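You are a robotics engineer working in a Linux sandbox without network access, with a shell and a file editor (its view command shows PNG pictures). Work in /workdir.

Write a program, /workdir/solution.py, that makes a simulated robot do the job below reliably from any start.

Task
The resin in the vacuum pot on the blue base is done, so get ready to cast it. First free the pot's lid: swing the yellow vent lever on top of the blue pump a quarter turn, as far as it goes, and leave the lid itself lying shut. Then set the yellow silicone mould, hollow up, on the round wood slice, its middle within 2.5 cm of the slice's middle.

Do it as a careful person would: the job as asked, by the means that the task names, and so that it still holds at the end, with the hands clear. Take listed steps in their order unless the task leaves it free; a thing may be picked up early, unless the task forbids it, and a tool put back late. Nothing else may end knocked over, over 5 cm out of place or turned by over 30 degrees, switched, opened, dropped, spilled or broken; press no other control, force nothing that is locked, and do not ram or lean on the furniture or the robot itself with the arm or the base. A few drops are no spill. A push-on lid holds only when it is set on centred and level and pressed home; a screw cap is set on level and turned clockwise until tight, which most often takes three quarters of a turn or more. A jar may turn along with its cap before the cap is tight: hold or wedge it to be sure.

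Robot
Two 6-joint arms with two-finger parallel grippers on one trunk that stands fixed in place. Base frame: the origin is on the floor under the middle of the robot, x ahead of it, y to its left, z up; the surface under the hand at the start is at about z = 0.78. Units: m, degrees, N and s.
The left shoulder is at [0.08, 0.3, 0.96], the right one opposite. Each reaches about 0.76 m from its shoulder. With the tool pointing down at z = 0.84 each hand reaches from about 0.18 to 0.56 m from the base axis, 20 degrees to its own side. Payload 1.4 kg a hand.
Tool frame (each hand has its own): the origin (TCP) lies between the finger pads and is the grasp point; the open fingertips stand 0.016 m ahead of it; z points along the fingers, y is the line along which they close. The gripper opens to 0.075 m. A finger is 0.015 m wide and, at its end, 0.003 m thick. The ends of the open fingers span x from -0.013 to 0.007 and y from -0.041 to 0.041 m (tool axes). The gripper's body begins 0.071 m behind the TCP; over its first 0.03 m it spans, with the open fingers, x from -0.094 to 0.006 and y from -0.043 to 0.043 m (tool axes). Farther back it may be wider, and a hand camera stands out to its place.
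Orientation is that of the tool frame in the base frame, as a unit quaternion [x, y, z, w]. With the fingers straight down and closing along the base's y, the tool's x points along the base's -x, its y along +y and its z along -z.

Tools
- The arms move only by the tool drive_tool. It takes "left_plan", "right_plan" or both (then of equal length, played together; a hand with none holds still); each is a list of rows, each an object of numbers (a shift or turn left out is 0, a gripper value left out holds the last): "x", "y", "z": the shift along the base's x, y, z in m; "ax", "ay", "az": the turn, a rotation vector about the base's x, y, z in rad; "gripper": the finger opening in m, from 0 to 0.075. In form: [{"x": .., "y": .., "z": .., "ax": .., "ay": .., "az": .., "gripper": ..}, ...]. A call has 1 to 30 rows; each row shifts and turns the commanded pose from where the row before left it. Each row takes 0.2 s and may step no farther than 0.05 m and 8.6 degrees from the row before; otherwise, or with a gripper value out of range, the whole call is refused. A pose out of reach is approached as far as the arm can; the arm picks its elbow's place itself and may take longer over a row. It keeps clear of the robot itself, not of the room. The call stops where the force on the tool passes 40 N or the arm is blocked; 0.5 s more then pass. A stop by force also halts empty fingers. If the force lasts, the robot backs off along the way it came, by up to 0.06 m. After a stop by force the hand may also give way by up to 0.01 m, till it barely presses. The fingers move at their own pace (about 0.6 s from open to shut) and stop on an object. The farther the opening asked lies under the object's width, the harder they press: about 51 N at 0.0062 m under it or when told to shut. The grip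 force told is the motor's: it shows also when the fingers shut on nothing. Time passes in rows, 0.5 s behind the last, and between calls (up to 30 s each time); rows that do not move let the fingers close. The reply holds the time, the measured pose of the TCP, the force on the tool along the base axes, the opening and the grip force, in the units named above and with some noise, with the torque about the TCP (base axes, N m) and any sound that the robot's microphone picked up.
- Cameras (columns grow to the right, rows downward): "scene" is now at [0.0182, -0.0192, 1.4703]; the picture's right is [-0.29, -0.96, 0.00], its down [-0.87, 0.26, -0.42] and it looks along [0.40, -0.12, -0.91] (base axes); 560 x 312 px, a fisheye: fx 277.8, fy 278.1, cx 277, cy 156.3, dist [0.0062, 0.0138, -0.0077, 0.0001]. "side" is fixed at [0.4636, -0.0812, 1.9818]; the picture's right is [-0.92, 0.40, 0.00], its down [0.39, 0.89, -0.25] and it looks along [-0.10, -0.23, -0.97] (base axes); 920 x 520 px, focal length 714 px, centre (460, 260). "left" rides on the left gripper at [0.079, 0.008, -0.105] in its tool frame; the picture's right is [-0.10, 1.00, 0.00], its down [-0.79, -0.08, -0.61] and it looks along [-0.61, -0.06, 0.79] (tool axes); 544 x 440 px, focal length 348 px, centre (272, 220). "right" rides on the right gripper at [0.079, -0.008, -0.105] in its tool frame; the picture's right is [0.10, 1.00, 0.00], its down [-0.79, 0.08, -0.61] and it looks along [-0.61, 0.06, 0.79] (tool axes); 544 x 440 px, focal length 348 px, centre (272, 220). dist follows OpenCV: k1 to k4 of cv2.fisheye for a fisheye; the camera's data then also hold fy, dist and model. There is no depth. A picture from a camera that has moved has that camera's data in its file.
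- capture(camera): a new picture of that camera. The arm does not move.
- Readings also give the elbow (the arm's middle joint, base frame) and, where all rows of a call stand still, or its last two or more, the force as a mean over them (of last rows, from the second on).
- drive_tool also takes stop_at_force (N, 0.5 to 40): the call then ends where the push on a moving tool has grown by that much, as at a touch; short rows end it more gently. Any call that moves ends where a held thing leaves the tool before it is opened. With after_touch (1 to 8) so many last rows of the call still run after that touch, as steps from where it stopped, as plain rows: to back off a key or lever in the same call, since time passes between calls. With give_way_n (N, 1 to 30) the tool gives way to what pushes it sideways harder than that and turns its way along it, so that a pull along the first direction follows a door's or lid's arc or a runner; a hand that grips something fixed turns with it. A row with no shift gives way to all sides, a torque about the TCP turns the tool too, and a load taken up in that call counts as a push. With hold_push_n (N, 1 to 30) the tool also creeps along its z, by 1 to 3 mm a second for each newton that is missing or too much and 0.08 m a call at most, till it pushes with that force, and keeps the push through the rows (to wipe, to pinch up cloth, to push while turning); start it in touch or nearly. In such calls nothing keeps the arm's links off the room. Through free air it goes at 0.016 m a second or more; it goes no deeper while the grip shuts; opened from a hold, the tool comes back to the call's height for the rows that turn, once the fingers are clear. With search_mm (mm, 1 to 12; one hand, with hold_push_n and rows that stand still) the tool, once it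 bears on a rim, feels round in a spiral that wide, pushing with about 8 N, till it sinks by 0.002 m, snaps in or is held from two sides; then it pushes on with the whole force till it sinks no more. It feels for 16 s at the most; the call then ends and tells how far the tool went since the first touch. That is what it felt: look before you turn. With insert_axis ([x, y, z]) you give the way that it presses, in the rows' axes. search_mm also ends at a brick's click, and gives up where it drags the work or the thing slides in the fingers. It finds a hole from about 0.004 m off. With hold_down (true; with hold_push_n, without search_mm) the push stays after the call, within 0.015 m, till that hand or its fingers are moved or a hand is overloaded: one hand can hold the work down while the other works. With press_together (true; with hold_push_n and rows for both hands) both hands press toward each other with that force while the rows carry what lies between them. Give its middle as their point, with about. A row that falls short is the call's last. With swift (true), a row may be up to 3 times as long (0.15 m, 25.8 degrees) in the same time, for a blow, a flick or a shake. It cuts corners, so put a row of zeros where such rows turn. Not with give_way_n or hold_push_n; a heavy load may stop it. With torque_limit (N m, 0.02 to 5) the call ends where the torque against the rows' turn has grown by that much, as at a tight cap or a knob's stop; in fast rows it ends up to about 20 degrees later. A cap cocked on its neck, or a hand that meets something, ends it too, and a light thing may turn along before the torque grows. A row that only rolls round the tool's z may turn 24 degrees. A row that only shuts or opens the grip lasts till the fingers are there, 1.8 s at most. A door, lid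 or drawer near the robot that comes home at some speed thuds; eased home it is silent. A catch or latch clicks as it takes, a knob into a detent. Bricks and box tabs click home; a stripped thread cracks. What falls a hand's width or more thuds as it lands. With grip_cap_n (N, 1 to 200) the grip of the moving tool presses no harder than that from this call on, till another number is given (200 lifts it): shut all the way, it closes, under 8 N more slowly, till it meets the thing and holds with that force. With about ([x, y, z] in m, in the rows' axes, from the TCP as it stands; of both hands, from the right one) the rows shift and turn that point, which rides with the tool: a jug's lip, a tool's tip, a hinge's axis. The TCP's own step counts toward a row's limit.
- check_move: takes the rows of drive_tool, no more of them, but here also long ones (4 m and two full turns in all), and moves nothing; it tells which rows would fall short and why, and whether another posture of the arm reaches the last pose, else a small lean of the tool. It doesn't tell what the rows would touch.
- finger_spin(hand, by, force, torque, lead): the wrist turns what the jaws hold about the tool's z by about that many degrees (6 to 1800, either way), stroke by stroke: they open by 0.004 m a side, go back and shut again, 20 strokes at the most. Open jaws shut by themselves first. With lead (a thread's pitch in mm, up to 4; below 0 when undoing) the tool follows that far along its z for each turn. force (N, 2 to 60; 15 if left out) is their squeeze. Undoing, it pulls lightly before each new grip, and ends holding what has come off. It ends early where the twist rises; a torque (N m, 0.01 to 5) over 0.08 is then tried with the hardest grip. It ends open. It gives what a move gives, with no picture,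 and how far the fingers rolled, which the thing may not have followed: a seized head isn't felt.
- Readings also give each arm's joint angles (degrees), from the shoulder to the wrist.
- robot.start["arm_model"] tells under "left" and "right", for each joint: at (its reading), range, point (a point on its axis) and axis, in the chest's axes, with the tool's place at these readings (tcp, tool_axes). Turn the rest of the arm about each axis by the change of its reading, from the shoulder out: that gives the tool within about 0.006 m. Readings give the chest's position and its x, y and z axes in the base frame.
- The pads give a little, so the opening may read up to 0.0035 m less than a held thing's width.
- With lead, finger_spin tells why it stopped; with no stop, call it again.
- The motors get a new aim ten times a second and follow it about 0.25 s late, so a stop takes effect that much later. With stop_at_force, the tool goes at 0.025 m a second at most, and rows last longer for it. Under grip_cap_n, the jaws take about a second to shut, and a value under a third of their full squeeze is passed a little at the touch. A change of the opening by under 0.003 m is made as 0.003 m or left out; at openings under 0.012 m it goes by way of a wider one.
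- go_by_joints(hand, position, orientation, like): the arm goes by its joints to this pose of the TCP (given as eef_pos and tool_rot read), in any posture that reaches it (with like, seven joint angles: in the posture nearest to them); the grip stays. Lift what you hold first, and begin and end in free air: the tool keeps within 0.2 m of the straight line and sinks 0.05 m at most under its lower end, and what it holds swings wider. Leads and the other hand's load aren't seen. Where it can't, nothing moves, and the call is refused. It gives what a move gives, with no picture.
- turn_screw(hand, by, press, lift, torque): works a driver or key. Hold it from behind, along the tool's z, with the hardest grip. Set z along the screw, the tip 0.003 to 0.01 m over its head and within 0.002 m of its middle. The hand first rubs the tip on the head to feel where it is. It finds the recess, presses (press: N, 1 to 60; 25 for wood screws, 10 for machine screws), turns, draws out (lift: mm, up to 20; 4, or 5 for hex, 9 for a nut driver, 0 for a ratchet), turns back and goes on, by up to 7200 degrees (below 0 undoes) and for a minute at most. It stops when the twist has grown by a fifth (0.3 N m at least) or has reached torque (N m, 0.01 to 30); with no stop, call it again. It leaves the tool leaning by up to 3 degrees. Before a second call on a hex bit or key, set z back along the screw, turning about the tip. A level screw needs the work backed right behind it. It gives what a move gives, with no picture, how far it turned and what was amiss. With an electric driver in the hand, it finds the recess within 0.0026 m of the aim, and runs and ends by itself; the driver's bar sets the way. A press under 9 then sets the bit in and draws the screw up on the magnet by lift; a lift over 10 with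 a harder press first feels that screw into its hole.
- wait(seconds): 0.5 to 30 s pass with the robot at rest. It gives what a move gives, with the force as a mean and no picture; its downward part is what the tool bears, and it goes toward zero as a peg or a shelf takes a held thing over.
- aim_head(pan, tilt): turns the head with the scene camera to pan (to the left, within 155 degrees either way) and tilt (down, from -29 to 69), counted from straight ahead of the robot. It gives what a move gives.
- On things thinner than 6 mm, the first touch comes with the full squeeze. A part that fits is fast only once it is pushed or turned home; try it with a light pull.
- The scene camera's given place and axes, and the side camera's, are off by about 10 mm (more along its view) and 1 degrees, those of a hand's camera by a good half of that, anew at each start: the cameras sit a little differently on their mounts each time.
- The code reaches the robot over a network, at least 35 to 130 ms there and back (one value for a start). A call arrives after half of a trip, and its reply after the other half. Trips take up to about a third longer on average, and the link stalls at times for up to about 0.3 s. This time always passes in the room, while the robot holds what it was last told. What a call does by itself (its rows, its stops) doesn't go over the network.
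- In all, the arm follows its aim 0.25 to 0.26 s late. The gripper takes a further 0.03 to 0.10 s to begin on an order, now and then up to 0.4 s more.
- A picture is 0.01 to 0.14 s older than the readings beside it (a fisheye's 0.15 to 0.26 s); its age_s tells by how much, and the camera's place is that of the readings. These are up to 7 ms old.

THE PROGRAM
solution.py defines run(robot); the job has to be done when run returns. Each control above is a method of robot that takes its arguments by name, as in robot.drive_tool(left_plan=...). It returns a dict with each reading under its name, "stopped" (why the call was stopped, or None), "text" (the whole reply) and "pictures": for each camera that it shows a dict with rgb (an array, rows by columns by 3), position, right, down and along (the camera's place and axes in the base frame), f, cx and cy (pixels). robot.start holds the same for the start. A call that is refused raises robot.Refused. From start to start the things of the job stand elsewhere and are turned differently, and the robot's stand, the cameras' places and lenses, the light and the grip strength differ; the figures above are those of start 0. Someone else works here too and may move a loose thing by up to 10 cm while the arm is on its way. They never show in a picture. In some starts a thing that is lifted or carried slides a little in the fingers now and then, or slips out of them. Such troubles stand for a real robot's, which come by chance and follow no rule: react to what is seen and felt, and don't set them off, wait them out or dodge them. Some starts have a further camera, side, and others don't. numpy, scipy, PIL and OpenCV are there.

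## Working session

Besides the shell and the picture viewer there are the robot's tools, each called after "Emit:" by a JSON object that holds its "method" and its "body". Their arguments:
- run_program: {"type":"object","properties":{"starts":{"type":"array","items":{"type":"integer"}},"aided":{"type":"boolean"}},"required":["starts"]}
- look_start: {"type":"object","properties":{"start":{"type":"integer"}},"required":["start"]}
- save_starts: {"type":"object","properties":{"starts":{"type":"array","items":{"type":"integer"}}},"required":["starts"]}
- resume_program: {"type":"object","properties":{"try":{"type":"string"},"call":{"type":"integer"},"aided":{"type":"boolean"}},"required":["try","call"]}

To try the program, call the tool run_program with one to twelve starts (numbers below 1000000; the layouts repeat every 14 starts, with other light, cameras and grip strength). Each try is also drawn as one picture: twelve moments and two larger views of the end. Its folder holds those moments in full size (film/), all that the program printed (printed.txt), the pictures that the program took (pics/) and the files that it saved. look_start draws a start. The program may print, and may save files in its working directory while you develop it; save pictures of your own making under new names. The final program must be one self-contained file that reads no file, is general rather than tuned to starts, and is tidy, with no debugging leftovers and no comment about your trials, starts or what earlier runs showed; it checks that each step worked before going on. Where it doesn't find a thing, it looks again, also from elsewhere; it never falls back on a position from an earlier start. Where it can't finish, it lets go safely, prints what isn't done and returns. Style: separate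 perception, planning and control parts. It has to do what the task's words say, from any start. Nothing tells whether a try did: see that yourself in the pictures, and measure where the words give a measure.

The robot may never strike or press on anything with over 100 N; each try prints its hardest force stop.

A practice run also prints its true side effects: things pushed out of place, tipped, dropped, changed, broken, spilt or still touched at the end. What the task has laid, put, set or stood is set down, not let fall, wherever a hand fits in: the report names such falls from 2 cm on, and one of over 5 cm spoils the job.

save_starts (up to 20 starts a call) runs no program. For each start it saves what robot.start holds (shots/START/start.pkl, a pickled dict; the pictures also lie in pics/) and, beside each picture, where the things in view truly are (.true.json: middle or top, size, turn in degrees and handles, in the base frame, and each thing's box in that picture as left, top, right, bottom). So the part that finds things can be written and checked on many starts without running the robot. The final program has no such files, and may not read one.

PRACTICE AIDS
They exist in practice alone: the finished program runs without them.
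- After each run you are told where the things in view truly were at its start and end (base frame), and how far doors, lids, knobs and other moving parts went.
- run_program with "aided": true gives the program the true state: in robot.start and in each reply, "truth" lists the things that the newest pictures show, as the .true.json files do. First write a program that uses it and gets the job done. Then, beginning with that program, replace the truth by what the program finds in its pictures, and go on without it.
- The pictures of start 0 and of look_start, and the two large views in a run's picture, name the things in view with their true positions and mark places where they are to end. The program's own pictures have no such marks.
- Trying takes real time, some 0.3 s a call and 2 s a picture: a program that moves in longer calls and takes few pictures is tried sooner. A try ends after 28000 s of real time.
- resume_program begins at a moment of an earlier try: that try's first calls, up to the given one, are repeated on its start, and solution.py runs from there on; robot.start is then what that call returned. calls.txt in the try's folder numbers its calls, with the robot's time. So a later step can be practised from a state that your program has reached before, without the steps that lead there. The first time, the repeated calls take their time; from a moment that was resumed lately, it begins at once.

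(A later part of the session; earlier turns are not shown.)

Emit:
{"method": "run_program", "body": {"starts": [0,3,10,1], "aided": true}}

```text
start 0: the program ran to its end; ended at 107 s after 92 calls; force stops 0; side effects: none; picture: runs/012_start0/film.png
truly, at the start (base frame, m): vent valve middle [0.569, -0.562, 0.959], turned to 0.0 degrees (shut 0.0, open 90.0); yellow silicone mould middle [0.374, -0.099, 0.788], turned -60.0 degrees; large wood slice face top [0.39, -0.237, 0.794], turned 168.0 degrees; rusty nail middle [0.157, -0.695, 0.785], turned -118.0 degrees; kitchen scale tare button middle [0.236, -0.544, 0.799], slid to -0.0 (shut 0.0, open 0.002); rusty nail middle [0.202, -0.742, 0.785], turned -90.0 degrees; big rusty nail middle [0.088, -0.698, 0.786], turned -142.0 degrees; kitchen scale middle [0.337, -0.563, 0.789], turned -133.0 degrees; dry piece of bark middle [0.172, -0.792, 0.786], turned -135.0 degrees; compass middle [0.08, -0.764, 0.79], turned -118.0 degrees; wooden stirring stick middle [0.344, -0.879, 0.784], turned -49.0 degrees; foam brush middle [0.06, -0.915, 0.79], turned -166.0 degrees; wooden stirring stick middle [0.331, -0.892, 0.784], turned -44.0 degrees; wooden stirring stick middle [0.317, -0.906, 0.784], turned -39.0 degrees; resin-coated bark middle [-0.033, -0.861, 0.787], turned -135.0 degrees; vacuum pump switch middle [0.535, -0.504, 0.838], turned to -14.0 degrees (shut -14.0, open 14.0)
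truly, at the end (base frame, m): vent valve middle [0.569, -0.538, 0.959], turned to 90.0 degrees (shut 0.0, open 90.0); yellow silicone mould middle [0.386, -0.238, 0.802], turned -60.0 degrees; large wood slice face top [0.39, -0.237, 0.794], turned 168.0 degrees; kitchen scale tare button middle [0.236, -0.544, 0.799], slid to -0.0 (shut 0.0, open 0.002); rusty nail middle [0.157, -0.695, 0.785], turned -118.0 degrees; big rusty nail middle [0.088, -0.698, 0.786], turned -142.0 degrees; kitchen scale middle [0.337, -0.563, 0.789], turned -133.0 degrees; rusty nail middle [0.202, -0.742, 0.785], turned -90.0 degrees; rusty nail middle [0.066, -0.723, 0.785], turned -11.0 degrees; big rusty nail middle [0.039, -0.717, 0.786], turned 79.0 degrees; rusty nail middle [0.07, -0.754, 0.785], turned -162.0 degrees; compass needle middle [0.078, -0.763, 0.792], turned to 0.0 degrees (shut 0.0, open 360.0); compass middle [0.08, -0.764, 0.79], turned -118.0 degrees; dry piece of bark middle [0.172, -0.792, 0.786], turned -135.0 degrees; work lamp arm middle [0.297, -0.882, 1.198], turned to 0.0 degrees (shut 0.0, open -75.0); vacuum pump switch middle [0.535, -0.504, 0.838], turned to -14.0 degrees (shut -14.0, open 14.0)
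truly, parts that move: vent valve turns from 0 (shut) to 90 (open) degrees: 0 at the start, 0 to 90 on the way, 90 at the end; kitchen scale tare button slides from 0 (shut) to 2 (open) mm: -0 at the start, -0 to -0 on the way, -0 at the end; vacuum pump switch turns from -14 (shut) to 14 (open) degrees: -14 at the start, -14 to -14 on the way, -14 at the end; degasser lid turns from 0 (shut) to 100 (open) degrees: -0 at the start, -0 to -0 on the way, -0 at the end; work lamp arm turns from 0 (shut) to -75 (open) degrees: 0 at the start, 0 to 0 on the way, 0 at the end; work lamp switch turns from -14 (shut) to 14 (open) degrees: 14 at the start, 14 to 14 on the way, 14 at the end; compass needle turns from 0 (shut) to 360 (open) degrees: 0 at the start, 0 to 0 on the way, 0 at the end
Done: the pot is vented and the mould lies on the slice.

start 3: the program ran to its end; ended at 632 s after 506 calls; force stops 0; side effects: none; picture: runs/012_start3/film.png
truly, at the start (base frame, m): vent valve middle [0.75, 0.005, 0.959], turned to 0.0 degrees (shut 0.0, open 90.0); yellow silicone mould middle [0.23, 0.075, 0.788], turned 70.0 degrees; large wood slice face top [0.247, 0.209, 0.794], turned -96.0 degrees; kitchen scale tare button middle [0.441, -0.152, 0.799], slid to -0.0 (shut 0.0, open 0.002); big rusty nail middle [0.506, -0.432, 0.786], turned -97.0 degrees; rusty nail middle [0.553, -0.38, 0.785], turned -73.0 degrees; rough wood slice middle [0.247, 0.209, 0.787], turned -46.0 degrees; rusty nail middle [0.508, -0.465, 0.785], turned 34.0 degrees; big rusty nail middle [0.484, -0.479, 0.786], turned 124.0 degrees; rusty nail middle [0.532, -0.484, 0.785], turned -117.0 degrees; rusty nail middle [0.618, -0.383, 0.785], turned -45.0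 degrees; compass middle [0.546, -0.484, 0.79], turned -73.0 degrees; kitchen scale middle [0.525, -0.094, 0.789], turned -88.0 degrees; dry piece of bark middle [0.631, -0.438, 0.786], turned -90.0 degrees; resin-wet nail middle [0.52, -0.629, 0.792], turned -90.0 degrees; resin-wet nail middle [0.515, -0.631, 0.792], turned 91.0 degrees
truly, at the end (base frame, m): vent valve middle [0.733, 0.022, 0.959], turned to 90.0 degrees (shut 0.0, open 90.0); yellow silicone mould middle [0.259, 0.05, 0.788], turned 77.0 degrees; large wood slice face top [0.247, 0.209, 0.794], turned -96.0 degrees; rough wood slice middle [0.247, 0.209, 0.787], turned -46.0 degrees; kitchen scale tare button middle [0.441, -0.152, 0.799], slid to -0.0 (shut 0.0, open 0.002); big rusty nail middle [0.506, -0.432, 0.786], turned -97.0 degrees; rusty nail middle [0.553, -0.38, 0.785], turned -73.0 degrees; big rusty nail middle [0.484, -0.479, 0.786], turned 124.0 degrees; rusty nail middle [0.508, -0.465, 0.785], turned 34.0 degrees; rusty nail middle [0.532, -0.484, 0.785], turned -117.0 degrees; kitchen scale middle [0.525, -0.094, 0.789], turned -88.0 degrees; compass needle middle [0.544, -0.485, 0.792], turned to 0.0 degrees (shut 0.0, open 360.0); compass middle [0.546, -0.484, 0.79], turned -73.0 degrees; rusty nail middle [0.618, -0.383, 0.785], turned -45.0 degrees; dry piece of bark middle [0.631, -0.438, 0.786], turned -90.0 degrees; resin-coated bark middle [0.536, -0.632, 0.787], turned -90.0 degrees
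truly, parts that move: vent valve turns from 0 (shut) to 90 (open) degrees: 0 at the start, 0 to 90 on the way, 90 at the end; kitchen scale tare button slides from 0 (shut) to 2 (open) mm: -0 at the start, -0 to -0 on the way, -0 at the end; vacuum pump switch turns from -14 (shut) to 14 (open) degrees: -14 at the start, -14 to -14 on the way, -14 at the end; degasser lid turns from 0 (shut) to 100 (open) degrees: -0 at the start, -0 to -0 on the way, -0 at the end; work lamp arm turns from 0 (shut) to -75 (open) degrees: 0 at the start, 0 to 0 on the way, 0 at the end; vacuum gauge needle turns from 0 (shut) to 275 (open) degrees: -0 at the start, -0 to -0 on the way, -0 at the end; work lamp switch turns from -14 (shut) to 14 (open) degrees: 14 at the start, 14 to 14 on the way, 14 at the end; compass needle turns from 0 (shut) to 360 (open) degrees: 0 at the start, 0 to 0 on the way, 0 at the end
Setback: the mould could not be lined up with the slice.
Setback: the slice is not where it was.
Setback: the slice is not where it was.
Setback: the mould could not be lined up with the slice.
Setback: the mould could not be lined up with the slice.
Setback: the slice is not where it was.
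Setback: the slice is not where it was.
Not done: the pot is vented, but the mould is not seen to lie centred on the slice.

start 10: the program ran to its end; ended at 166 s after 119 calls; force stops 0; side effects: none; picture: runs/012_start10/film.png
truly, at the start (base frame, m): vent valve middle [0.75, 0.055, 0.959], turned to 0.0 degrees (shut 0.0, open 90.0); yellow silicone mould middle [0.231, 0.275, 0.788], turned -137.0 degrees; large wood slice face top [0.394, 0.23, 0.794], turned -148.0 degrees; rough wood slice middle [0.394, 0.23, 0.787], turned -98.0 degrees; big rusty nail middle [0.506, -0.382, 0.786], turned -97.0 degrees; rusty nail middle [0.553, -0.33, 0.785], turned -73.0 degrees; big rusty nail middle [0.484, -0.429, 0.786], turned 124.0 degrees; rusty nail middle [0.508, -0.415, 0.785], turned 34.0 degrees; rusty nail middle [0.532, -0.434, 0.785], turned -117.0 degrees; rusty nail middle [0.618, -0.333, 0.785], turned -45.0 degrees; kitchen scale tare button middle [0.441, -0.073, 0.799], slid to -0.0 (shut 0.0, open 0.002); dry piece of bark middle [0.631, -0.388, 0.786], turned -90.0 degrees; resin-wet nail middle [0.52, -0.579, 0.792], turned -90.0 degrees; resin-wet nail middle [0.515, -0.581, 0.792], turned 91.0 degrees; kitchen scale middle [0.525, -0.015, 0.789], turned -88.0 degrees; resin-wet nail middle [0.525, -0.584, 0.792], turned 91.0 degrees
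truly, at the end (base frame, m): vent valve middle [0.733, 0.072, 0.959], turned to 90.0 degrees (shut 0.0, open 90.0); yellow silicone mould middle [0.398, 0.233, 0.802], turned 166.0 degrees; large wood slice face top [0.399, 0.233, 0.794], turned -144.0 degrees; rough wood slice middle [0.399, 0.233, 0.787], turned -94.0 degrees; big rusty nail middle [0.506, -0.382, 0.786], turned -97.0 degrees; big rusty nail middle [0.484, -0.429, 0.786], turned 124.0 degrees; rusty nail middle [0.508, -0.415, 0.785], turned 34.0 degrees; rusty nail middle [0.553, -0.33, 0.785], turned -73.0 degrees; kitchen scale tare button middle [0.441, -0.073, 0.799], slid to -0.0 (shut 0.0, open 0.002); rusty nail middle [0.532, -0.434, 0.785], turned -117.0 degrees; compass needle middle [0.544, -0.435, 0.792], turned to 0.0 degrees (shut 0.0, open 360.0); compass middle [0.546, -0.434, 0.79], turned -73.0 degrees; rusty nail middle [0.618, -0.333, 0.785], turned -45.0 degrees; dry piece of bark middle [0.631, -0.388, 0.786], turned -90.0 degrees; resin-wet nail middle [0.52, -0.579, 0.792], turned -90.0 degrees; resin-wet nail middle [0.515, -0.581, 0.792], turned 91.0 degrees
truly, parts that move: vent valve turns from 0 (shut) to 90 (open) degrees: 0 at the start, 0 to 90 on the way, 90 at the end; kitchen scale tare button slides from 0 (shut) to 2 (open) mm: -0 at the start, -0 to -0 on the way, -0 at the end; vacuum pump switch turns from -14 (shut) to 14 (open) degrees: -14 at the start, -14 to -14 on the way, -14 at the end; degasser lid turns from 0 (shut) to 100 (open) degrees: -0 at the start, -0 to -0 on the way, -0 at the end; work lamp arm turns from 0 (shut) to -75 (open) degrees: 0 at the start, 0 to 0 on the way, 0 at the end; vacuum gauge needle turns from 0 (shut) to 275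 (open) degrees: -0 at the start, -0 to -0 on the way, -0 at the end; work lamp switch turns from -14 (shut) to 14 (open) degrees: 14 at the start, 14 to 14 on the way, 14 at the end; compass needle turns from 0 (shut) to 360 (open) degrees: 0 at the start, 0 to 0 on the way, 0 at the end
Setback: the hand's camera does not show the mould.
Done: the pot is vented and the mould lies on the slice.

start 1: the program ran to its end; ended at 139 s after 116 calls; force stops 0; side effects: none; picture: runs/012_start1/film.png
truly, at the start (base frame, m): vent valve middle [0.545, 0.7, 0.959], turned to 0.0 degrees (shut 0.0, open 90.0); yellow silicone mould middle [0.381, 0.172, 0.788], turned -136.0 degrees; large wood slice face top [0.294, 0.327, 0.794], turned 138.0 degrees; plastic cup middle [0.368, 0.75, 0.871], turned 0.0 degrees; degasser lid middle [0.368, 0.754, 0.954], turned to -0.0 degrees (shut 0.0, open 100.0); sponge middle [-0.06, 0.63, 0.816]; rough wood slice middle [0.294, 0.327, 0.787], turned -172.0 degrees
truly, at the end (base frame, m): vent valve middle [0.528, 0.683, 0.959], turned to 90.0 degrees (shut 0.0, open 90.0); yellow silicone mould middle [0.291, 0.331, 0.802], turned -136.0 degrees; large wood slice face top [0.294, 0.327, 0.794], turned 138.0 degrees; degasser lid middle [0.368, 0.754, 0.954], turned to -0.0 degrees (shut 0.0, open 100.0); sponge middle [-0.06, 0.63, 0.816]; plastic cup middle [0.368, 0.75, 0.871], turned 0.0 degrees; rough wood slice middle [0.294, 0.327, 0.787], turned -172.0 degrees; vacuum pump switch middle [0.528, 0.635, 0.838], turned to -14.0 degrees (shut -14.0, open 14.0)
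truly, parts that move: vent valve turns from 0 (shut) to 90 (open) degrees: 0 at the start, 0 to 90 on the way, 90 at the end; degasser lid turns from 0 (shut) to 100 (open) degrees: -0 at the start, -0 to -0 on the way, -0 at the end; vacuum pump switch turns from -14 (shut) to 14 (open) degrees: -14 at the start, -14 to -14 on the way, -14 at the end; vacuum gauge needle turns from 0 (shut) to 275 (open) degrees: -0 at the start, -0 to -0 on the way, -0 at the end
Done: the pot is vented and the mould lies on the slice.
```

```bash
cd /workdir; ls; wc -l src/*.py; cat build.sh; ls runs dev
```

```text
__pycache__
build.sh
dev
pics
runs
shots
solution.py
src
start0
  100 src/00_base.py
   44 src/01_shapes.py
  186 src/10_vision.py
   32 src/11_fingers.py
   57 src/12_pump.py
  147 src/13_things.py
   46 src/20_arm.py
  152 src/21_plan.py
   97 src/30_arm.py
  274 src/31_job.py
 1135 total
#!/bin/bash
cd /workdir; cat src/*.py > solution.py; [ "$1" = dev ] && cat dev/debug.py >> solution.py; python -m py_compile solution.py && wc -l solution.py
dev:
ba0.py
ctl.py
debug.py
exp_push.py
head.py
kin.py
kin2.py
kinlib.py
lib.py
m0.png
m1.png
mont.py
runs
shots
side.py
summ.py
t_avg.py
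t_dims.py
t_feat.py
t_find.py
t_find1.py
t_fing.py
t_lay.py
t_orth.py
t_plan.py
t_plan2.py
t_play.py
t_play2.py
t_pump.py
t_reach.py
t_rep.py
t_share.py
t_tri.py

runs:
002_start3
003_start9
004_start0
004_start1
004_start10
004_start3
005_start1
005_start10
005_start3
006_start1
006_start3
007_start1
007_start15
008_start1
008_start12
011_start0
011_start1
011_start3
012_start0
012_start1
012_start10
012_start3
```

```bash
cd /workdir; cat src/00_base.py src/01_shapes.py src/10_vision.py src/11_fingers.py
```

```text
"""Vent the vacuum pot, then set the silicone mould on the wood slice.

The file has four parts: shapes and geometry, perception (model fits in the head
and hand cameras), planning (reach and clearance), and control (the job itself).
Lengths are in metres and angles in degrees unless noted.
"""
import itertools
from dataclasses import dataclass, replace

import cv2
import numpy as np
from scipy.spatial.transform import Rotation

# ---------------------------------------------------------------------------
# Shapes and geometry
# ---------------------------------------------------------------------------

UP = np.array([0.0, 0.0, 1.0])
TABLE_Z = 0.78


def unit(v):
    v = np.asarray(v, float)
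    return v / np.linalg.norm(v, axis=-1, keepdims=True)


def wrap(angle, period=360.0):
    return (angle + period / 2) % period - period / 2


def heading(angle):
    """The level unit vector at this azimuth."""
    return np.array([np.cos(np.radians(angle)), np.sin(np.radians(angle)), 0.0])


def azimuth(v):
    return np.degrees(np.arctan2(v[1], v[0]))


def about_z(angle):
    return np.column_stack([heading(angle), heading(angle + 90), UP])


def turn(rotation_vector):
    """The matrix of a rotation vector given in degrees."""
    return cv2.Rodrigues(np.radians(np.asarray(rotation_vector, float)))[0]


def turn_between(start, end):
    """The rotation vector, in degrees, that takes one orientation to the other."""
    return Rotation.from_matrix(end @ start.T).as_rotvec(degrees=True)


def tool_axes(yaw, pitch):
    """The tool points along azimuth yaw, pitch below level; its jaws close level."""
    z = heading(yaw) * np.cos(np.radians(pitch)) - UP * np.sin(np.radians(pitch))
    y = heading(yaw + 90)
    return np.column_stack([np.cross(y, z), y, z])


@dataclass(frozen=True)
class Pose:
    """A frame: its origin and its axes (as columns) in a parent frame."""
    p: np.ndarray
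    R: np.ndarray

    def __call__(self, points):
        return np.asarray(points, float) @ self.R.T + self.p

    def __matmul__(self, other):
        return Pose(self(other.p), self.R @ other.R)

    def inverse(self):
        return Pose(-self.R.T @ self.p, self.R.T)

    def shifted(self, shift):
        return Pose(self.p + shift, self.R)

    @property
    def yaw(self):
        return azimuth(self.R[:, 0])


def level_pose(x, y, z, yaw):
    return Pose(np.array([x, y, z], float), about_z(yaw))


def rounded_box(low, high, radius, slabs=2):
    """Points whose convex hull is a box with rounded edges."""
    low, high = np.array(low) + radius, np.array(high) - radius
    corners = list(itertools.product(np.linspace(low[0], high[0], slabs), *zip(low[1:], high[1:])))
    ball = unit([d for d in itertools.product((-1, -0.45, 0, 0.45, 1), repeat=3) if max(map(abs, d)) == 1])
    return (np.array(corners)[:, None] + radius * ball).reshape(-1, 3)


def cylinder(x, y, radius, bottom, top, sides=48):
    """Points whose convex hull is an upright cylinder."""
    ring = np.array([radius * heading(a) + [x, y, 0] for a in np.arange(sides) * 360 / sides])
    return np.vstack([ring + UP * bottom, ring + UP * top])

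# The pump's frame: origin on the table under the lever's pivot, x toward the pump's
# back, y toward the pot.  The shut lever points along -y and opens clockwise to -x.
BODY_BOX = ((-0.0598, -0.0549, 0.03), (0.159, 0.0549, 0.15))
PLINTH_BOX = ((-0.07, -0.06, 0.0), (0.17, 0.27, 0.03))
POT_BOX = ((-0.045, 0.065, 0.03), (0.17, 0.255, 0.22))
LEVER_REACH, LEVER_TAIL, LEVER_HALF_WIDTH, LEVER_Z = 0.0418, 0.0078, 0.0058, 0.179
LEVER_TRAVEL = 90.0
BODY = rounded_box(*BODY_BOX, 0.008, slabs=5)
PLINTH = rounded_box(*PLINTH_BOX, 0.004)
POT = cylinder(0.05, 0.16, 0.085, 0.03, 0.175)
GAUGE = cylinder(0.0, 0.112, 0.028, -0.0688, -0.0598)[:, [2, 0, 1]]
LEVER = rounded_box((-LEVER_TAIL, -LEVER_HALF_WIDTH, LEVER_Z - 0.0077),
                    (LEVER_REACH, LEVER_HALF_WIDTH, LEVER_Z + 0.0077), 0.0025)

# The mould's and the slice's frames lie in the middle of their undersides; the mould's x runs along it.
MOULD_HALF, MOULD_HEIGHT, HOLLOW_HALF = np.array([0.042, 0.030]), 0.016, np.array([0.025, 0.015])
SLICE_RADIUS, FACE_RADIUS, SLICE_HEIGHT = 0.0475, 0.0445, 0.014
ROUND = np.array([heading(a)[:2] for a in np.arange(0, 360, 6)])
SQUARISH = np.sign(ROUND) * np.abs(ROUND) ** 0.57
MOULD = np.vstack([np.c_[SQUARISH * (MOULD_HALF - inset), np.full(len(ROUND), z)]
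                   for inset, z in ((0.001, 0.0), (0.0, 0.004), (0.0005, 0.009), (0.002, 0.013), (0.006, MOULD_HEIGHT))])
SLICE = cylinder(0, 0, SLICE_RADIUS, 0, SLICE_HEIGHT)
FACE = cylinder(0, 0, FACE_RADIUS, SLICE_HEIGHT, SLICE_HEIGHT)

# The outline of the open +y finger as its hand's camera sees it, in the tool frame.
OPEN = 0.075
FINGER_OUTLINE = np.array([(0.006, 0.0512, -0.025), (0.006, 0.045, -0.0106), (0.006, 0.0399, 0.016),
                           (0.006, 0.0375, 0.016), (-0.0045, 0.0375, 0.0155), (-0.0334, 0.0375, -0.0256)])
# Outer points of the hand in the tool frame: fingertips, finger roots, palm, motor and camera.
HAND = np.array([point for xs, ys, zs in (((-0.005, 0.006), (-0.04, 0.04), (0.016,)),
                                          ((-0.06, 0.006), (-0.07, 0.07), (-0.06,)),
                                          ((-0.094, -0.044, 0.006), (-0.055, 0.055), (-0.07, -0.1)),
                                          ((-0.08, -0.01), (-0.035, 0.035), (-0.17,)),
                                          ((0.065, 0.1), (-0.022, 0.022), (-0.13, -0.095)))
                 for point in itertools.product(xs, ys, zs)])
# The plate that the arms stand on, about the chest's frame.
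CHEST_BOX = ((-0.1, -0.435, -0.13), (0.165, 0.435, -0.07))


def lever_frame(angle):
    """The lever's frame in the pump's, opened by this angle."""
    return level_pose(0, 0, 0, -90 - angle)


# ---------------------------------------------------------------------------
# Perception
# ---------------------------------------------------------------------------

class Picture:
    """A picture with its camera: pose (x right, y down, z along) and lens.

    `doubt` is how many degrees the camera's pose may be off; `hidden` marks covered pixels.
    """

    def __init__(self, data):
        self.rgb = cv2.GaussianBlur(np.asarray(data["rgb"], np.float32), (0, 0), 0.7)
        axes = np.column_stack([data["right"], data["down"], data["along"]])
        self.pose = Pose(np.array(data["position"], float), Rotation.from_matrix(axes).as_matrix())
        self.focal = np.array([data["f"], data.get("fy", data["f"])], float)
        self.centre = np.array([data["cx"], data["cy"]], float) - 0.5
        self.dist = np.array(data["dist"], float) if data.get("model") == "fisheye" else None
        self.size = np.array(self.rgb.shape[1::-1])
        red, green, blue = np.log(np.moveaxis(self.rgb, 2, 0) + 10)
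        self.light = (red + green + blue) / 3
        self.blue = blue - red
        self.yellow = green - blue - 0.5 * np.abs(red - green)
        self.red = red
        self.doubt, self.hidden = 1.0, np.zeros(red.shape, bool)

    def _bend(self, angle):
        return angle * np.polyval(np.r_[self.dist[::-1], 1], angle ** 2)

    def project(self, points):
        """The pixels of points given in the camera's frame."""
        side, depth = points[..., :2], points[..., 2:]
        if self.dist is None:
            return side / np.maximum(depth, 1e-4) * self.focal + self.centre
        off_axis = np.linalg.norm(side, axis=-1, keepdims=True) + 1e-9
        bent = self._bend(np.minimum(np.arctan2(off_axis, depth), 1.5))
        return side / off_axis * bent * self.focal + self.centre

    def ray(self, pixel):
        """The direction, in the camera's frame, in which a pixel looks."""
        side = (np.asarray(pixel, float) - self.centre) / self.focal
        if self.dist is None:
            return unit(np.r_[side, 1])
        angles = np.linspace(0, 1.4, 141)
        bent = np.linalg.norm(side) + 1e-9
        angle = np.interp(bent, self._bend(angles), angles)
        return np.r_[side / bent * np.sin(angle), np.cos(angle)]

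    def shows(self, pixels, margin=4):
        return np.all((pixels > margin) & (pixels < self.size - 1 - margin), axis=-1)

    def mask(self, *clouds):
        """The pixels covered by convex shapes given in the camera's frame."""
        mask = np.zeros(self.light.shape, np.uint8)
        for cloud in clouds:
            cloud = cloud[cloud[:, 2] > 0.015]
            if len(cloud) > 2:
                hull = cv2.convexHull(np.round(self.project(cloud) * 8).astype(np.int32))
                cv2.fillConvexPoly(mask, hull, 1, shift=3)
        return mask > 0


def sample(image, pixels):
    pixels = np.asarray(pixels, np.float32)
    return cv2.remap(image, pixels[..., 0], pixels[..., 1], cv2.INTER_LINEAR, borderMode=cv2.BORDER_REPLICATE)


def trace(picture, corners, spacing):
    """Evenly spaced points along a polyline, with its left-hand normals in the picture."""
    pixels = picture.project(corners)
    steps = np.diff(pixels, axis=0)
    lengths = np.linalg.norm(steps, axis=1) + 1e-9
    ends = np.cumsum(lengths)
    along = np.arange(spacing / 2, ends[-1], spacing)
    index = np.searchsorted(ends, along)
    share = 1 - (ends[index] - along) / lengths[index]
    near, far = corners[index], corners[index + 1]
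    share = share * near[:, 2] / (share * near[:, 2] + (1 - share) * far[:, 2])
    normals = steps[index][:, ::-1] * [1, -1] / lengths[index, None]
    return near + share[:, None] * (far - near), normals


def silhouette(picture, placed, cloud, spacing):
    """Points on a convex shape's outline (in its own frame) and their outward normals."""
    points = placed(cloud)
    points = points[points[:, 2] > 0.015]
    if len(points) < 3:
        return np.zeros((0, 3)), np.zeros((0, 2))
    hull = cv2.convexHull(picture.project(points).astype(np.float32), returnPoints=False).ravel()
    points, normals = trace(picture, points[np.r_[hull, hull[0]]], spacing)
    seen = picture.shows(picture.project(points))
    return placed.inverse()(points[seen]), normals[seen]


def behind_box(points, eye, box):
    """Which points a box hides from the eye."""
    rays = points - eye + 1e-9
    low, high = (np.array(box[0]) + 0.001 - eye) / rays, (np.array(box[1]) - 0.001 - eye) / rays
    enter, leave = np.minimum(low, high).max(axis=1), np.maximum(low, high).min(axis=1)
    return (enter < leave) & (enter < 0.97) & (leave > 0)


def find_edges(picture, cue, least, pixels, normals, reach):
    """Search along each normal for the place where the cue drops by at least `least`.

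    Returns the pixels found, set on the nearest colour edge, and which searches succeeded.
    """
    offsets = np.arange(-reach - 2, reach + 3)
    profile = sample(cue, pixels[:, None] + offsets[:, None] * normals[:, None])
    drop = profile[:, :-4] - profile[:, 4:]
    best = np.argmax(np.minimum(drop, 3 * least + 0.3 * drop) * np.exp(-0.5 * (offsets[2:-2] / reach) ** 2), axis=1)
    rows = np.arange(len(pixels))
    found = pixels + offsets[2:-2][best, None] * normals
    near = np.arange(-3, 3.1, 0.5)
    colours = sample(picture.rgb, found[:, None] + near[:, None] * normals[:, None])
    change = np.linalg.norm(colours[:, 2:] - colours[:, :-2], axis=2) * np.exp(-0.5 * (near[1:-1] / 2.5) ** 2)
    weight = np.maximum(change - 0.6 * change.max(axis=1, keepdims=True), 0) + 1e-9
    found = found + (weight @ near[1:-1] / weight.sum(axis=1))[:, None] * normals
    return found, drop[rows, best] > least


@dataclass
class Contour:
    """One part's outline for a fit: `place` maps the parameters to its pose in the camera."""
    name: str
    place: object
    points: np.ndarray
    normals: np.ndarray
    cue: np.ndarray
    least: float

    def only(self, keep):
        return replace(self, points=self.points[keep], normals=self.normals[keep])


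@dataclass
class Fit:
    """The fitted parameters, and for each part how many outline points matched, of how many."""
    x: np.ndarray
    matched: dict
    tried: dict

    def share(self, name):
        return self.matched.get(name, 0) / max(self.tried.get(name, 0), 8)


def fit_contours(picture, contours, start, prior, spread, reaches, grain=1.5):
    """Move a model's parameters until its contours lie on the picture's edges.

    `contours(x)` lists the model's contours; `prior` and `spread` say what x is expected
    to be; an edge within `grain` pixels of its contour is a match.
    """
    x, spread = np.array(start, float), np.array(spread, float)
    matched, tried = {}, {}
    for reach in reaches:
        parts, matched, tried = [], {}, {}
        for contour in contours(x):
            if len(contour.points):
                u, v = picture.project(contour.place(x)(contour.points)).round().astype(int).T
                contour = contour.only(~picture.hidden[np.clip(v, 0, picture.size[1] - 1), np.clip(u, 0, picture.size[0] - 1)])
            if len(contour.points):
                pixels = picture.project(contour.place(x)(contour.points))
                edges, good = find_edges(picture, contour.cue, contour.least, pixels, contour.normals, reach)
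                parts.append((contour.only(good), edges[good]))
                tried[contour.name] = len(good)
        if not parts:
            break

        def misses(x, parts=parts):
            return [np.sum((picture.project(c.place(x)(c.points)) - edges) * c.normals, axis=1) for c, edges in parts]

        error = np.concatenate(misses(x))
        slope = np.column_stack([(np.concatenate(misses(x + 0.01 * step)) - error) / 0.01 for step in np.diag(spread)])
        step, scale = np.zeros(len(x)), max(grain / 2, reach / 4)
        for _ in range(6):
            weight = 0.25 / scale ** 2 / (1 + ((error + slope @ step) / scale) ** 2)
            step = -np.linalg.solve(slope.T * weight @ slope + np.eye(len(x)),
                                    slope.T * weight @ error + (x - prior) / spread)
        x = x + step * spread
        matched = {c.name: int(np.sum(np.abs(miss) < grain)) for (c, _), miss in zip(parts, misses(x))}
    return Fit(x, matched, tried)


def peaks(image, least, apart, count):
    """The (row, column) indices of an image's highest local maxima."""
    top = (image >= cv2.dilate(image, np.ones((2 * apart + 1,) * 2, np.uint8))) & (image > least)
    return sorted(map(tuple, np.argwhere(top)), key=lambda index: -image[index])[:count]
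def locate_tool(picture, nominal):
    """The tool's true pose in its own camera, from the outlines of the open fingers."""
    def place(x):
        return Pose(nominal.p + x[:3], turn(x[3:]) @ nominal.R)

    def contours(x):
        found = []
        for name, corners in (("plus", FINGER_OUTLINE[::-1]), ("minus", FINGER_OUTLINE * [1, -1, 1])):
            points, normals = trace(picture, place(x)(corners), 2.5)
            found.append(Contour(name, place, place(x).inverse()(points), normals, -picture.light, 0.06))
        return found

    shifts = np.array(list(itertools.product(np.arange(-18, 19), np.arange(-18, 19), np.arange(-20, 21, 4)))) / 1000
    score = -40 * np.linalg.norm(shifts, axis=1) ** 2
    for contour in contours(np.zeros(6)):
        pixels = picture.project(nominal(contour.points[::2]) + shifts[:, None])
        normals = 2 * contour.normals[::2]
        drop = sample(contour.cue, pixels - normals) - sample(contour.cue, pixels + normals)
        score += np.clip(drop, -0.05, 0.2).mean(axis=1)
    fit = fit_contours(picture, contours, np.r_[shifts[np.argmax(score)], 0, 0, 0], np.zeros(6),
                       [0.006, 0.006, 0.006, 0.6, 0.6, 0.6], (4, 3, 3))
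    return place(fit.x), min(fit.share("plus"), fit.share("minus"))


def gripper_mask(picture, tool, gap=OPEN):
    """The pixels that the gripper covers in its own camera."""
    finger = np.vstack([FINGER_OUTLINE, (0.006, 0.07, -0.06), (-0.06, 0.0375, -0.06)]) - [0, (OPEN - gap) / 2, 0]
    palm = np.array(list(itertools.product((-0.094, 0.008), (-0.09, 0.09), (-0.08, -0.058))))
    mask = picture.mask(tool(finger), tool(finger * [1, -1, 1]), tool(palm))
    return cv2.dilate(mask.astype(np.uint8), np.ones((9, 9), np.uint8)) > 0
```

```bash
cd /workdir; cat src/12_pump.py src/13_things.py src/20_arm.py
```

```text
def pump_contours(picture, place, angle, spacing):
    """The outlines of the pump's body, gauge and lever that the camera can see.

    `place(x)` is the pump's pose in the camera and `angle(x)` the lever's opening.
    """
    def place_lever(x):
        return place(x) @ lever_frame(angle(x))

    def contours(x):
        eye = place(x).inverse().p
        body = Contour("body", place, *silhouette(picture, place(x), BODY, spacing), picture.blue, 0.12)
        body = body.only((body.points[:, 2] > BODY_BOX[0][2] + 0.012) & ~behind_box(body.points, eye, POT_BOX))
        gauge = Contour("gauge", place, *silhouette(picture, place(x), GAUGE, spacing), -picture.blue, 0.12)
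        face = eye + (gauge.points - eye) * ((BODY_BOX[0][0] - eye[0]) / (gauge.points[:, :1] - eye[0]))
        gauge = gauge.only((eye[0] < -0.07) & (np.abs(face[:, 1]) < 0.05) & (face[:, 2] < 0.148))
        lever = Contour("lever", place_lever, *silhouette(picture, place_lever(x), LEVER, spacing / 2),
                        picture.yellow + 0.5 * picture.light * (eye[2] > LEVER_Z + 0.03), 0.2)
        lever = lever.only(~behind_box(lever_frame(angle(x))(lever.points), eye, BODY_BOX))
        return [body, gauge, lever]
    return contours


def yellow_spots(picture, size, count):
    """The pixels where patches about this many pixels wide stand out most in yellow."""
    yellow = np.maximum(picture.yellow, np.percentile(picture.yellow, 25))
    spots = cv2.GaussianBlur(yellow, (0, 0), size / 3) - cv2.GaussianBlur(yellow, (0, 0), size * 1.5)
    return [np.array(index[::-1], float) for index in peaks(spots, 0.08, int(size * 2), count)]


def fit_pump_close(picture, tip, guess, angles, slack):
    """The pump's pose and the lever's angle from a hand camera, or None.

    `guess` is the pump's expected pose, good to about `slack` near the point `tip`;
    `angles` are the lever's likely angles.
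    """
    view = picture.pose.inverse()

    def place(x):
        spin = turn(x[3:6])
        return view @ Pose(tip + spin @ (guess.p - tip) + x[:3], spin @ guess.R)

    contours = pump_contours(picture, place, lambda x: x[6], 6)
    spread = [slack] * 3 + [min(slack * 250, 5)] * 3 + [15 if len(angles) > 1 else 4]
    fits = []
    for angle in angles:
        prior = np.r_[np.zeros(6), angle]
        middle = (view @ guess @ lever_frame(angle))(LEVER.mean(axis=0))
        distance = np.linalg.norm(middle)
        spots = yellow_spots(picture, 0.014 * picture.focal[0] / distance, 3)
        shifts = [picture.pose.R @ (picture.ray(pixel) * distance - middle) for pixel in spots]
        for shift in [np.zeros(3)] + [s for s in shifts if 0.004 < np.linalg.norm(s) < 4 * slack]:
            fits.append(fit_contours(picture, contours, np.r_[shift, 0, 0, 0, angle], prior, spread,
                                     (24, 16, 12, 8, 5, 4, 3)))
    best = max(fits, key=lambda fit: sum(fit.matched.values()))
    if best.share("lever") < 0.45 or best.matched.get("body", 0) + best.matched.get("gauge", 0) < 15:
        return None
    return picture.pose @ place(best.x), best.x[6]

def find_pump(picture):
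    """The pump's pose on the table from a distant picture, or None.

    Each yellow spot is tried as the lever, with the blue body and plinth turned around it.
    """
    view = picture.pose.inverse()
    middle = lever_frame(0)(LEVER.mean(axis=0))
    blue = np.clip(picture.blue - np.median(picture.blue), 0, 0.6)

    def score(pose):
        body, plinth, pot = (picture.mask((view @ pose)(cloud)) for cloud in (BODY, PLINTH, POT))
        painted = body | plinth & ~pot
        around = (cv2.dilate((painted | pot).astype(np.uint8), np.ones((9, 9), np.uint8)) > 0) & ~painted
        return blue[painted].sum() / (painted.sum() + 200) - blue[around].sum() / (around.sum() + 1)

    guesses = []
    for pixel in yellow_spots(picture, 0.014 * picture.focal[0], 20):
        ray = picture.pose.R @ picture.ray(pixel)
        spot = picture.pose.p + ray * (TABLE_Z + LEVER_Z - picture.pose.p[2]) / min(ray[2], -1e-3)
        if np.linalg.norm(spot[:2]) < 1.2:
            guesses += [Pose(spot - about_z(yaw) @ middle, about_z(yaw)) for yaw in range(0, 360, 8)]

    found = []
    for guess in sorted(guesses, key=score, reverse=True)[:6]:
        def place(x, guess=guess):
            """Shift and turn on the table, with the camera's own error in height and tilt."""
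            tilt = Pose(np.zeros(3), turn(view.R @ [x[5], x[6], 0]))
            return tilt @ view @ level_pose(*(guess.p + x[:3]), guess.yaw + x[3])

        fit = fit_contours(picture, pump_contours(picture, place, lambda x: x[4], 3), np.zeros(7), np.zeros(7),
                           [0.05, 0.05, 0.01, 15, 5, 1.0, 1.0], (8, 6, 5, 4, 3, 3, 3))
        whole = picture.shows(picture.project(place(fit.x)(BODY))).all()
        if whole and min(fit.share("body"), fit.share("lever")) > 0.55 and score(picture.pose @ place(fit.x)) > 0.05:
            found.append((sum(fit.matched.values()),
                          level_pose(*(guess.p[:2] + fit.x[:2]), TABLE_Z, guess.yaw + fit.x[3])))
    return max(found, key=lambda item: item[0])[1] if found else None


class TopView:
    """A picture redrawn as seen from above, on a level square around a spot."""
    STEP, PAD = 0.0025, 30

    def __init__(self, picture, middle, half):
        steps = np.arange(-half, half, self.STEP)
        self.points = middle + np.dstack([*np.meshgrid(steps, steps), np.zeros((len(steps),) * 2)])
        seen = picture.pose.inverse()(self.points)
        self.pixels = picture.project(seen)
        covered = sample(picture.hidden.astype(np.float32), self.pixels) > 0
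        self.valid = picture.shows(self.pixels, 1) & (seen[..., 2] > 0.02) & ~covered

    def match(self, cue, outline, inside, outside):
        """For each spot, how clearly the cue drops across an outline laid there (up to 1)."""
        image = np.where(self.valid, cv2.GaussianBlur(sample(cue, self.pixels), (0, 0), 0.6), np.nan)
        padded = np.pad(image, self.PAD, constant_values=np.nan)

        def at(offset):
            u, v = self.PAD + np.round(offset / self.STEP).astype(int)
            return padded[v:v + len(image), u:u + len(image)]

        drops = np.array([at(point - inside * out) - np.fmin.reduce([at(point + step * out) for step in outside])
                          for point, out in zip(outline, unit(outline))])
        seen = np.sum(np.isfinite(drops), axis=0)
        return np.nansum(np.clip(drops / 0.4, -1, 1), axis=0) / (0.85 * np.maximum(seen, len(outline) / 3) + 0.15 * len(outline))


def fit_level(picture, guess, shape, cue, least):
    """Fit the outline of a thing that lies about level near `guess`; returns its pose and the share matched."""
    start = picture.pose.inverse() @ guess
    scale = picture.focal[0] / np.linalg.norm(start.p)

    def place(x):
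        return start @ Pose(x[:3], turn([x[3], x[4], 0]) @ about_z(x[5]))

    def contours(x):
        return [Contour("outline", place, *silhouette(picture, place(x), shape, max(2.0, 0.003 * scale)), cue, least)]

    reaches = [max(3, int(scale * reach)) for reach in (0.01, 0.007, 0.005, 0.004, 0.003)]
    fit = fit_contours(picture, contours, np.zeros(6), np.zeros(6),
                       [0.02, 0.02, 0.012, picture.doubt, picture.doubt, 15], reaches, max(1.5, 0.0016 * scale))
    return picture.pose @ place(fit.x), fit.share("outline")


def shade(picture, cue, pose, outline, z):
    """The median of a cue along a level outline in a thing's frame, where that is in view."""
    pixels = picture.project((picture.pose.inverse() @ pose)(np.c_[outline, np.full(len(outline), z)]))[None]
    seen = picture.shows(pixels, 1) & (sample(picture.hidden.astype(np.float32), pixels) == 0)
    return np.median(sample(cue, pixels)[seen]) if seen.any() else np.nan


def find_mould(picture, near, half):
    """The mould's pose, or None, searching a square of half-width `half` around `near`."""
    top = TopView(picture, near + UP * MOULD_HEIGHT / 2, half)
    yaws = np.arange(0, 180, 15)
    match = np.array([top.match(picture.yellow, (SQUARISH[::3] * MOULD_HALF) @ about_z(yaw)[:2, :2].T, 0.006, [0.007])
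                      for yaw in yaws])
    for row, column in peaks(match.max(axis=0), 0.6, 10, 4):
        guess = level_pose(*top.points[row, column, :2], near[2], yaws[np.argmax(match[:, row, column])])
        pose, share = fit_level(picture, guess, MOULD, picture.yellow, 0.15)
        rim, around = (shade(picture, picture.red, pose, SQUARISH * (MOULD_HALF + margin), MOULD_HEIGHT)
                       for margin in (-0.009, 0.012))
        if share > 0.7 and rim > around - 0.25:
            return pose
    return None


def find_slice(picture, near, half, mould):
    """The slice's pose, or None, searching a square of half-width `half` around `near`.

    It is a light wooden disc with a dark heart and dark bark; the mould may cover part of it.
    """
    covered = picture.mask((picture.pose.inverse() @ mould)(MOULD * [1.03, 1.03, 1]))
    picture.hidden = picture.hidden | covered
    top = TopView(picture, near + UP * SLICE_HEIGHT, half)
    match = top.match(picture.light, ROUND[::2] * FACE_RADIUS, 0.007, [-0.001, 0.002, 0.005, 0.008])
    neutral = np.percentile(picture.blue, 90)
    for row, column in peaks(match, 0.6, 10, 8):
        pose, share = fit_level(picture, level_pose(*top.points[row, column, :2], near[2], 0), FACE, picture.light, 0.12)

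        def ring(cue, radius, pose=pose):
            return shade(picture, cue, pose, ROUND * radius, SLICE_HEIGHT)

        wooden = ring(picture.blue, 0.038) < neutral - 0.25 and abs(
            ring(picture.yellow, 0.038) - ring(picture.yellow, 0.07)) < 0.2
        pale_heart = ring(picture.light, 0.033) - ring(picture.light, 0.006) < 0.12
        if share > 0.8 and wooden and not pale_heart:
            return pose
    return None


def shows_hollow(picture, mould):
    """Whether the mould's upper side has a hollow, which is darker along its walls than the rim."""
    rim, hollow = (shade(picture, picture.light, mould, SQUARISH * half, MOULD_HEIGHT)
                   for half in (MOULD_HALF - 0.008, HOLLOW_HALF - 0.004))
    return rim - hollow > 0.03


def upright(pose, about):
    """A pose seen through a slightly tilted camera, turned level about a point of the hand."""
    tilt = turn(np.degrees(np.cross(pose.R[:, 2], UP)))
    return level_pose(*(about + tilt @ (pose.p - about)), azimuth(tilt @ pose.R[:, 0]))


def resting(picture, pose, z):
    """A pose seen from afar, slid along the line of sight to the height at which it must lie."""
    eye = picture.pose.p
    return level_pose(*(eye + (pose.p - eye) * (z - eye[2]) / (pose.p[2] - eye[2])), pose.yaw)

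# ---------------------------------------------------------------------------
# Planning
# ---------------------------------------------------------------------------

class ArmModel:
    """Closed-form kinematics of one arm: base yaw, three pitch joints, wrist yaw, roll."""
    MOVING = [0, 1, 3, 4, 5, 6]

    def __init__(self, start, side):
        model = start["arm_model"][side]
        chest = Pose(np.array(start["chest position"]), np.array(start["chest axes"]).T)
        points, axes = chest(model["point"]), np.array(model["axis"]) @ chest.R.T
        tool = chest @ Pose(np.array(model["tcp"]), np.array(model["tool_axes"]).T)
        wrist = points[5] + axes[5] * np.dot(points[6] - points[5], axes[5])
        self.base = np.r_[points[0, :2], points[1, 2]]
        self.offset, self.upper, self.fore, self.link = np.linalg.norm(
            np.diff([self.base, points[1], points[3], points[4], wrist], axis=0), axis=1)
        self.wrist = tool.inverse()(wrist)
        angles, own_axes, _, _ = self._geometry(tool)
        self.sign = np.sign(np.sum(own_axes * axes[self.MOVING], axis=1))
        self.zero = np.array(model["at"])[self.MOVING] - self.sign * angles
        self.range = np.array(model["range"])[self.MOVING]

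    def _geometry(self, tool):
        wrist, (x, y, z) = tool(self.wrist), tool.R.T
        out = unit((wrist - self.base) * [1, 1, 0])
        side = np.array([-out[1], out[0], 0])
        ahead = unit(z - side * (z @ side))
        normal = out * -ahead[2] + UP * (ahead @ out)
        shoulder, knuckle = self.base + self.offset * out, wrist - self.link * ahead
        far, high = (knuckle - shoulder) @ out, knuckle[2] - shoulder[2]
        span = np.hypot(far, high)
        bend = np.arccos(np.clip((span ** 2 - self.upper ** 2 - self.fore ** 2) / (2 * self.upper * self.fore), -1, 1))
        dip = -np.arctan2(high, far) - np.arctan2(self.fore * np.sin(bend), self.upper + self.fore * np.cos(bend))
        angles = [np.arctan2(out[1], out[0]), dip, bend, np.arctan2(-ahead[2], ahead @ out) - dip - bend,
                  np.arcsin(np.clip(z @ side, -1, 1)), np.arctan2(normal @ y, -normal @ x)]
        elbow = shoulder + self.upper * (np.cos(dip) * out - np.sin(dip) * UP)
        return (np.degrees(angles), np.array([UP, side, side, side, normal, z]), self.upper + self.fore - span,
                np.array([shoulder, elbow, knuckle, wrist]))

    def solve(self, tool):
        """The joint angles for a tool pose, the reach to spare and the least angle left to a joint's end."""
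        angles, _, slack, _ = self._geometry(tool)
        joints = wrap(self.zero + self.sign * angles)
        return joints, slack, np.min(np.minimum(joints - self.range[:, 0], self.range[:, 1] - joints))
```

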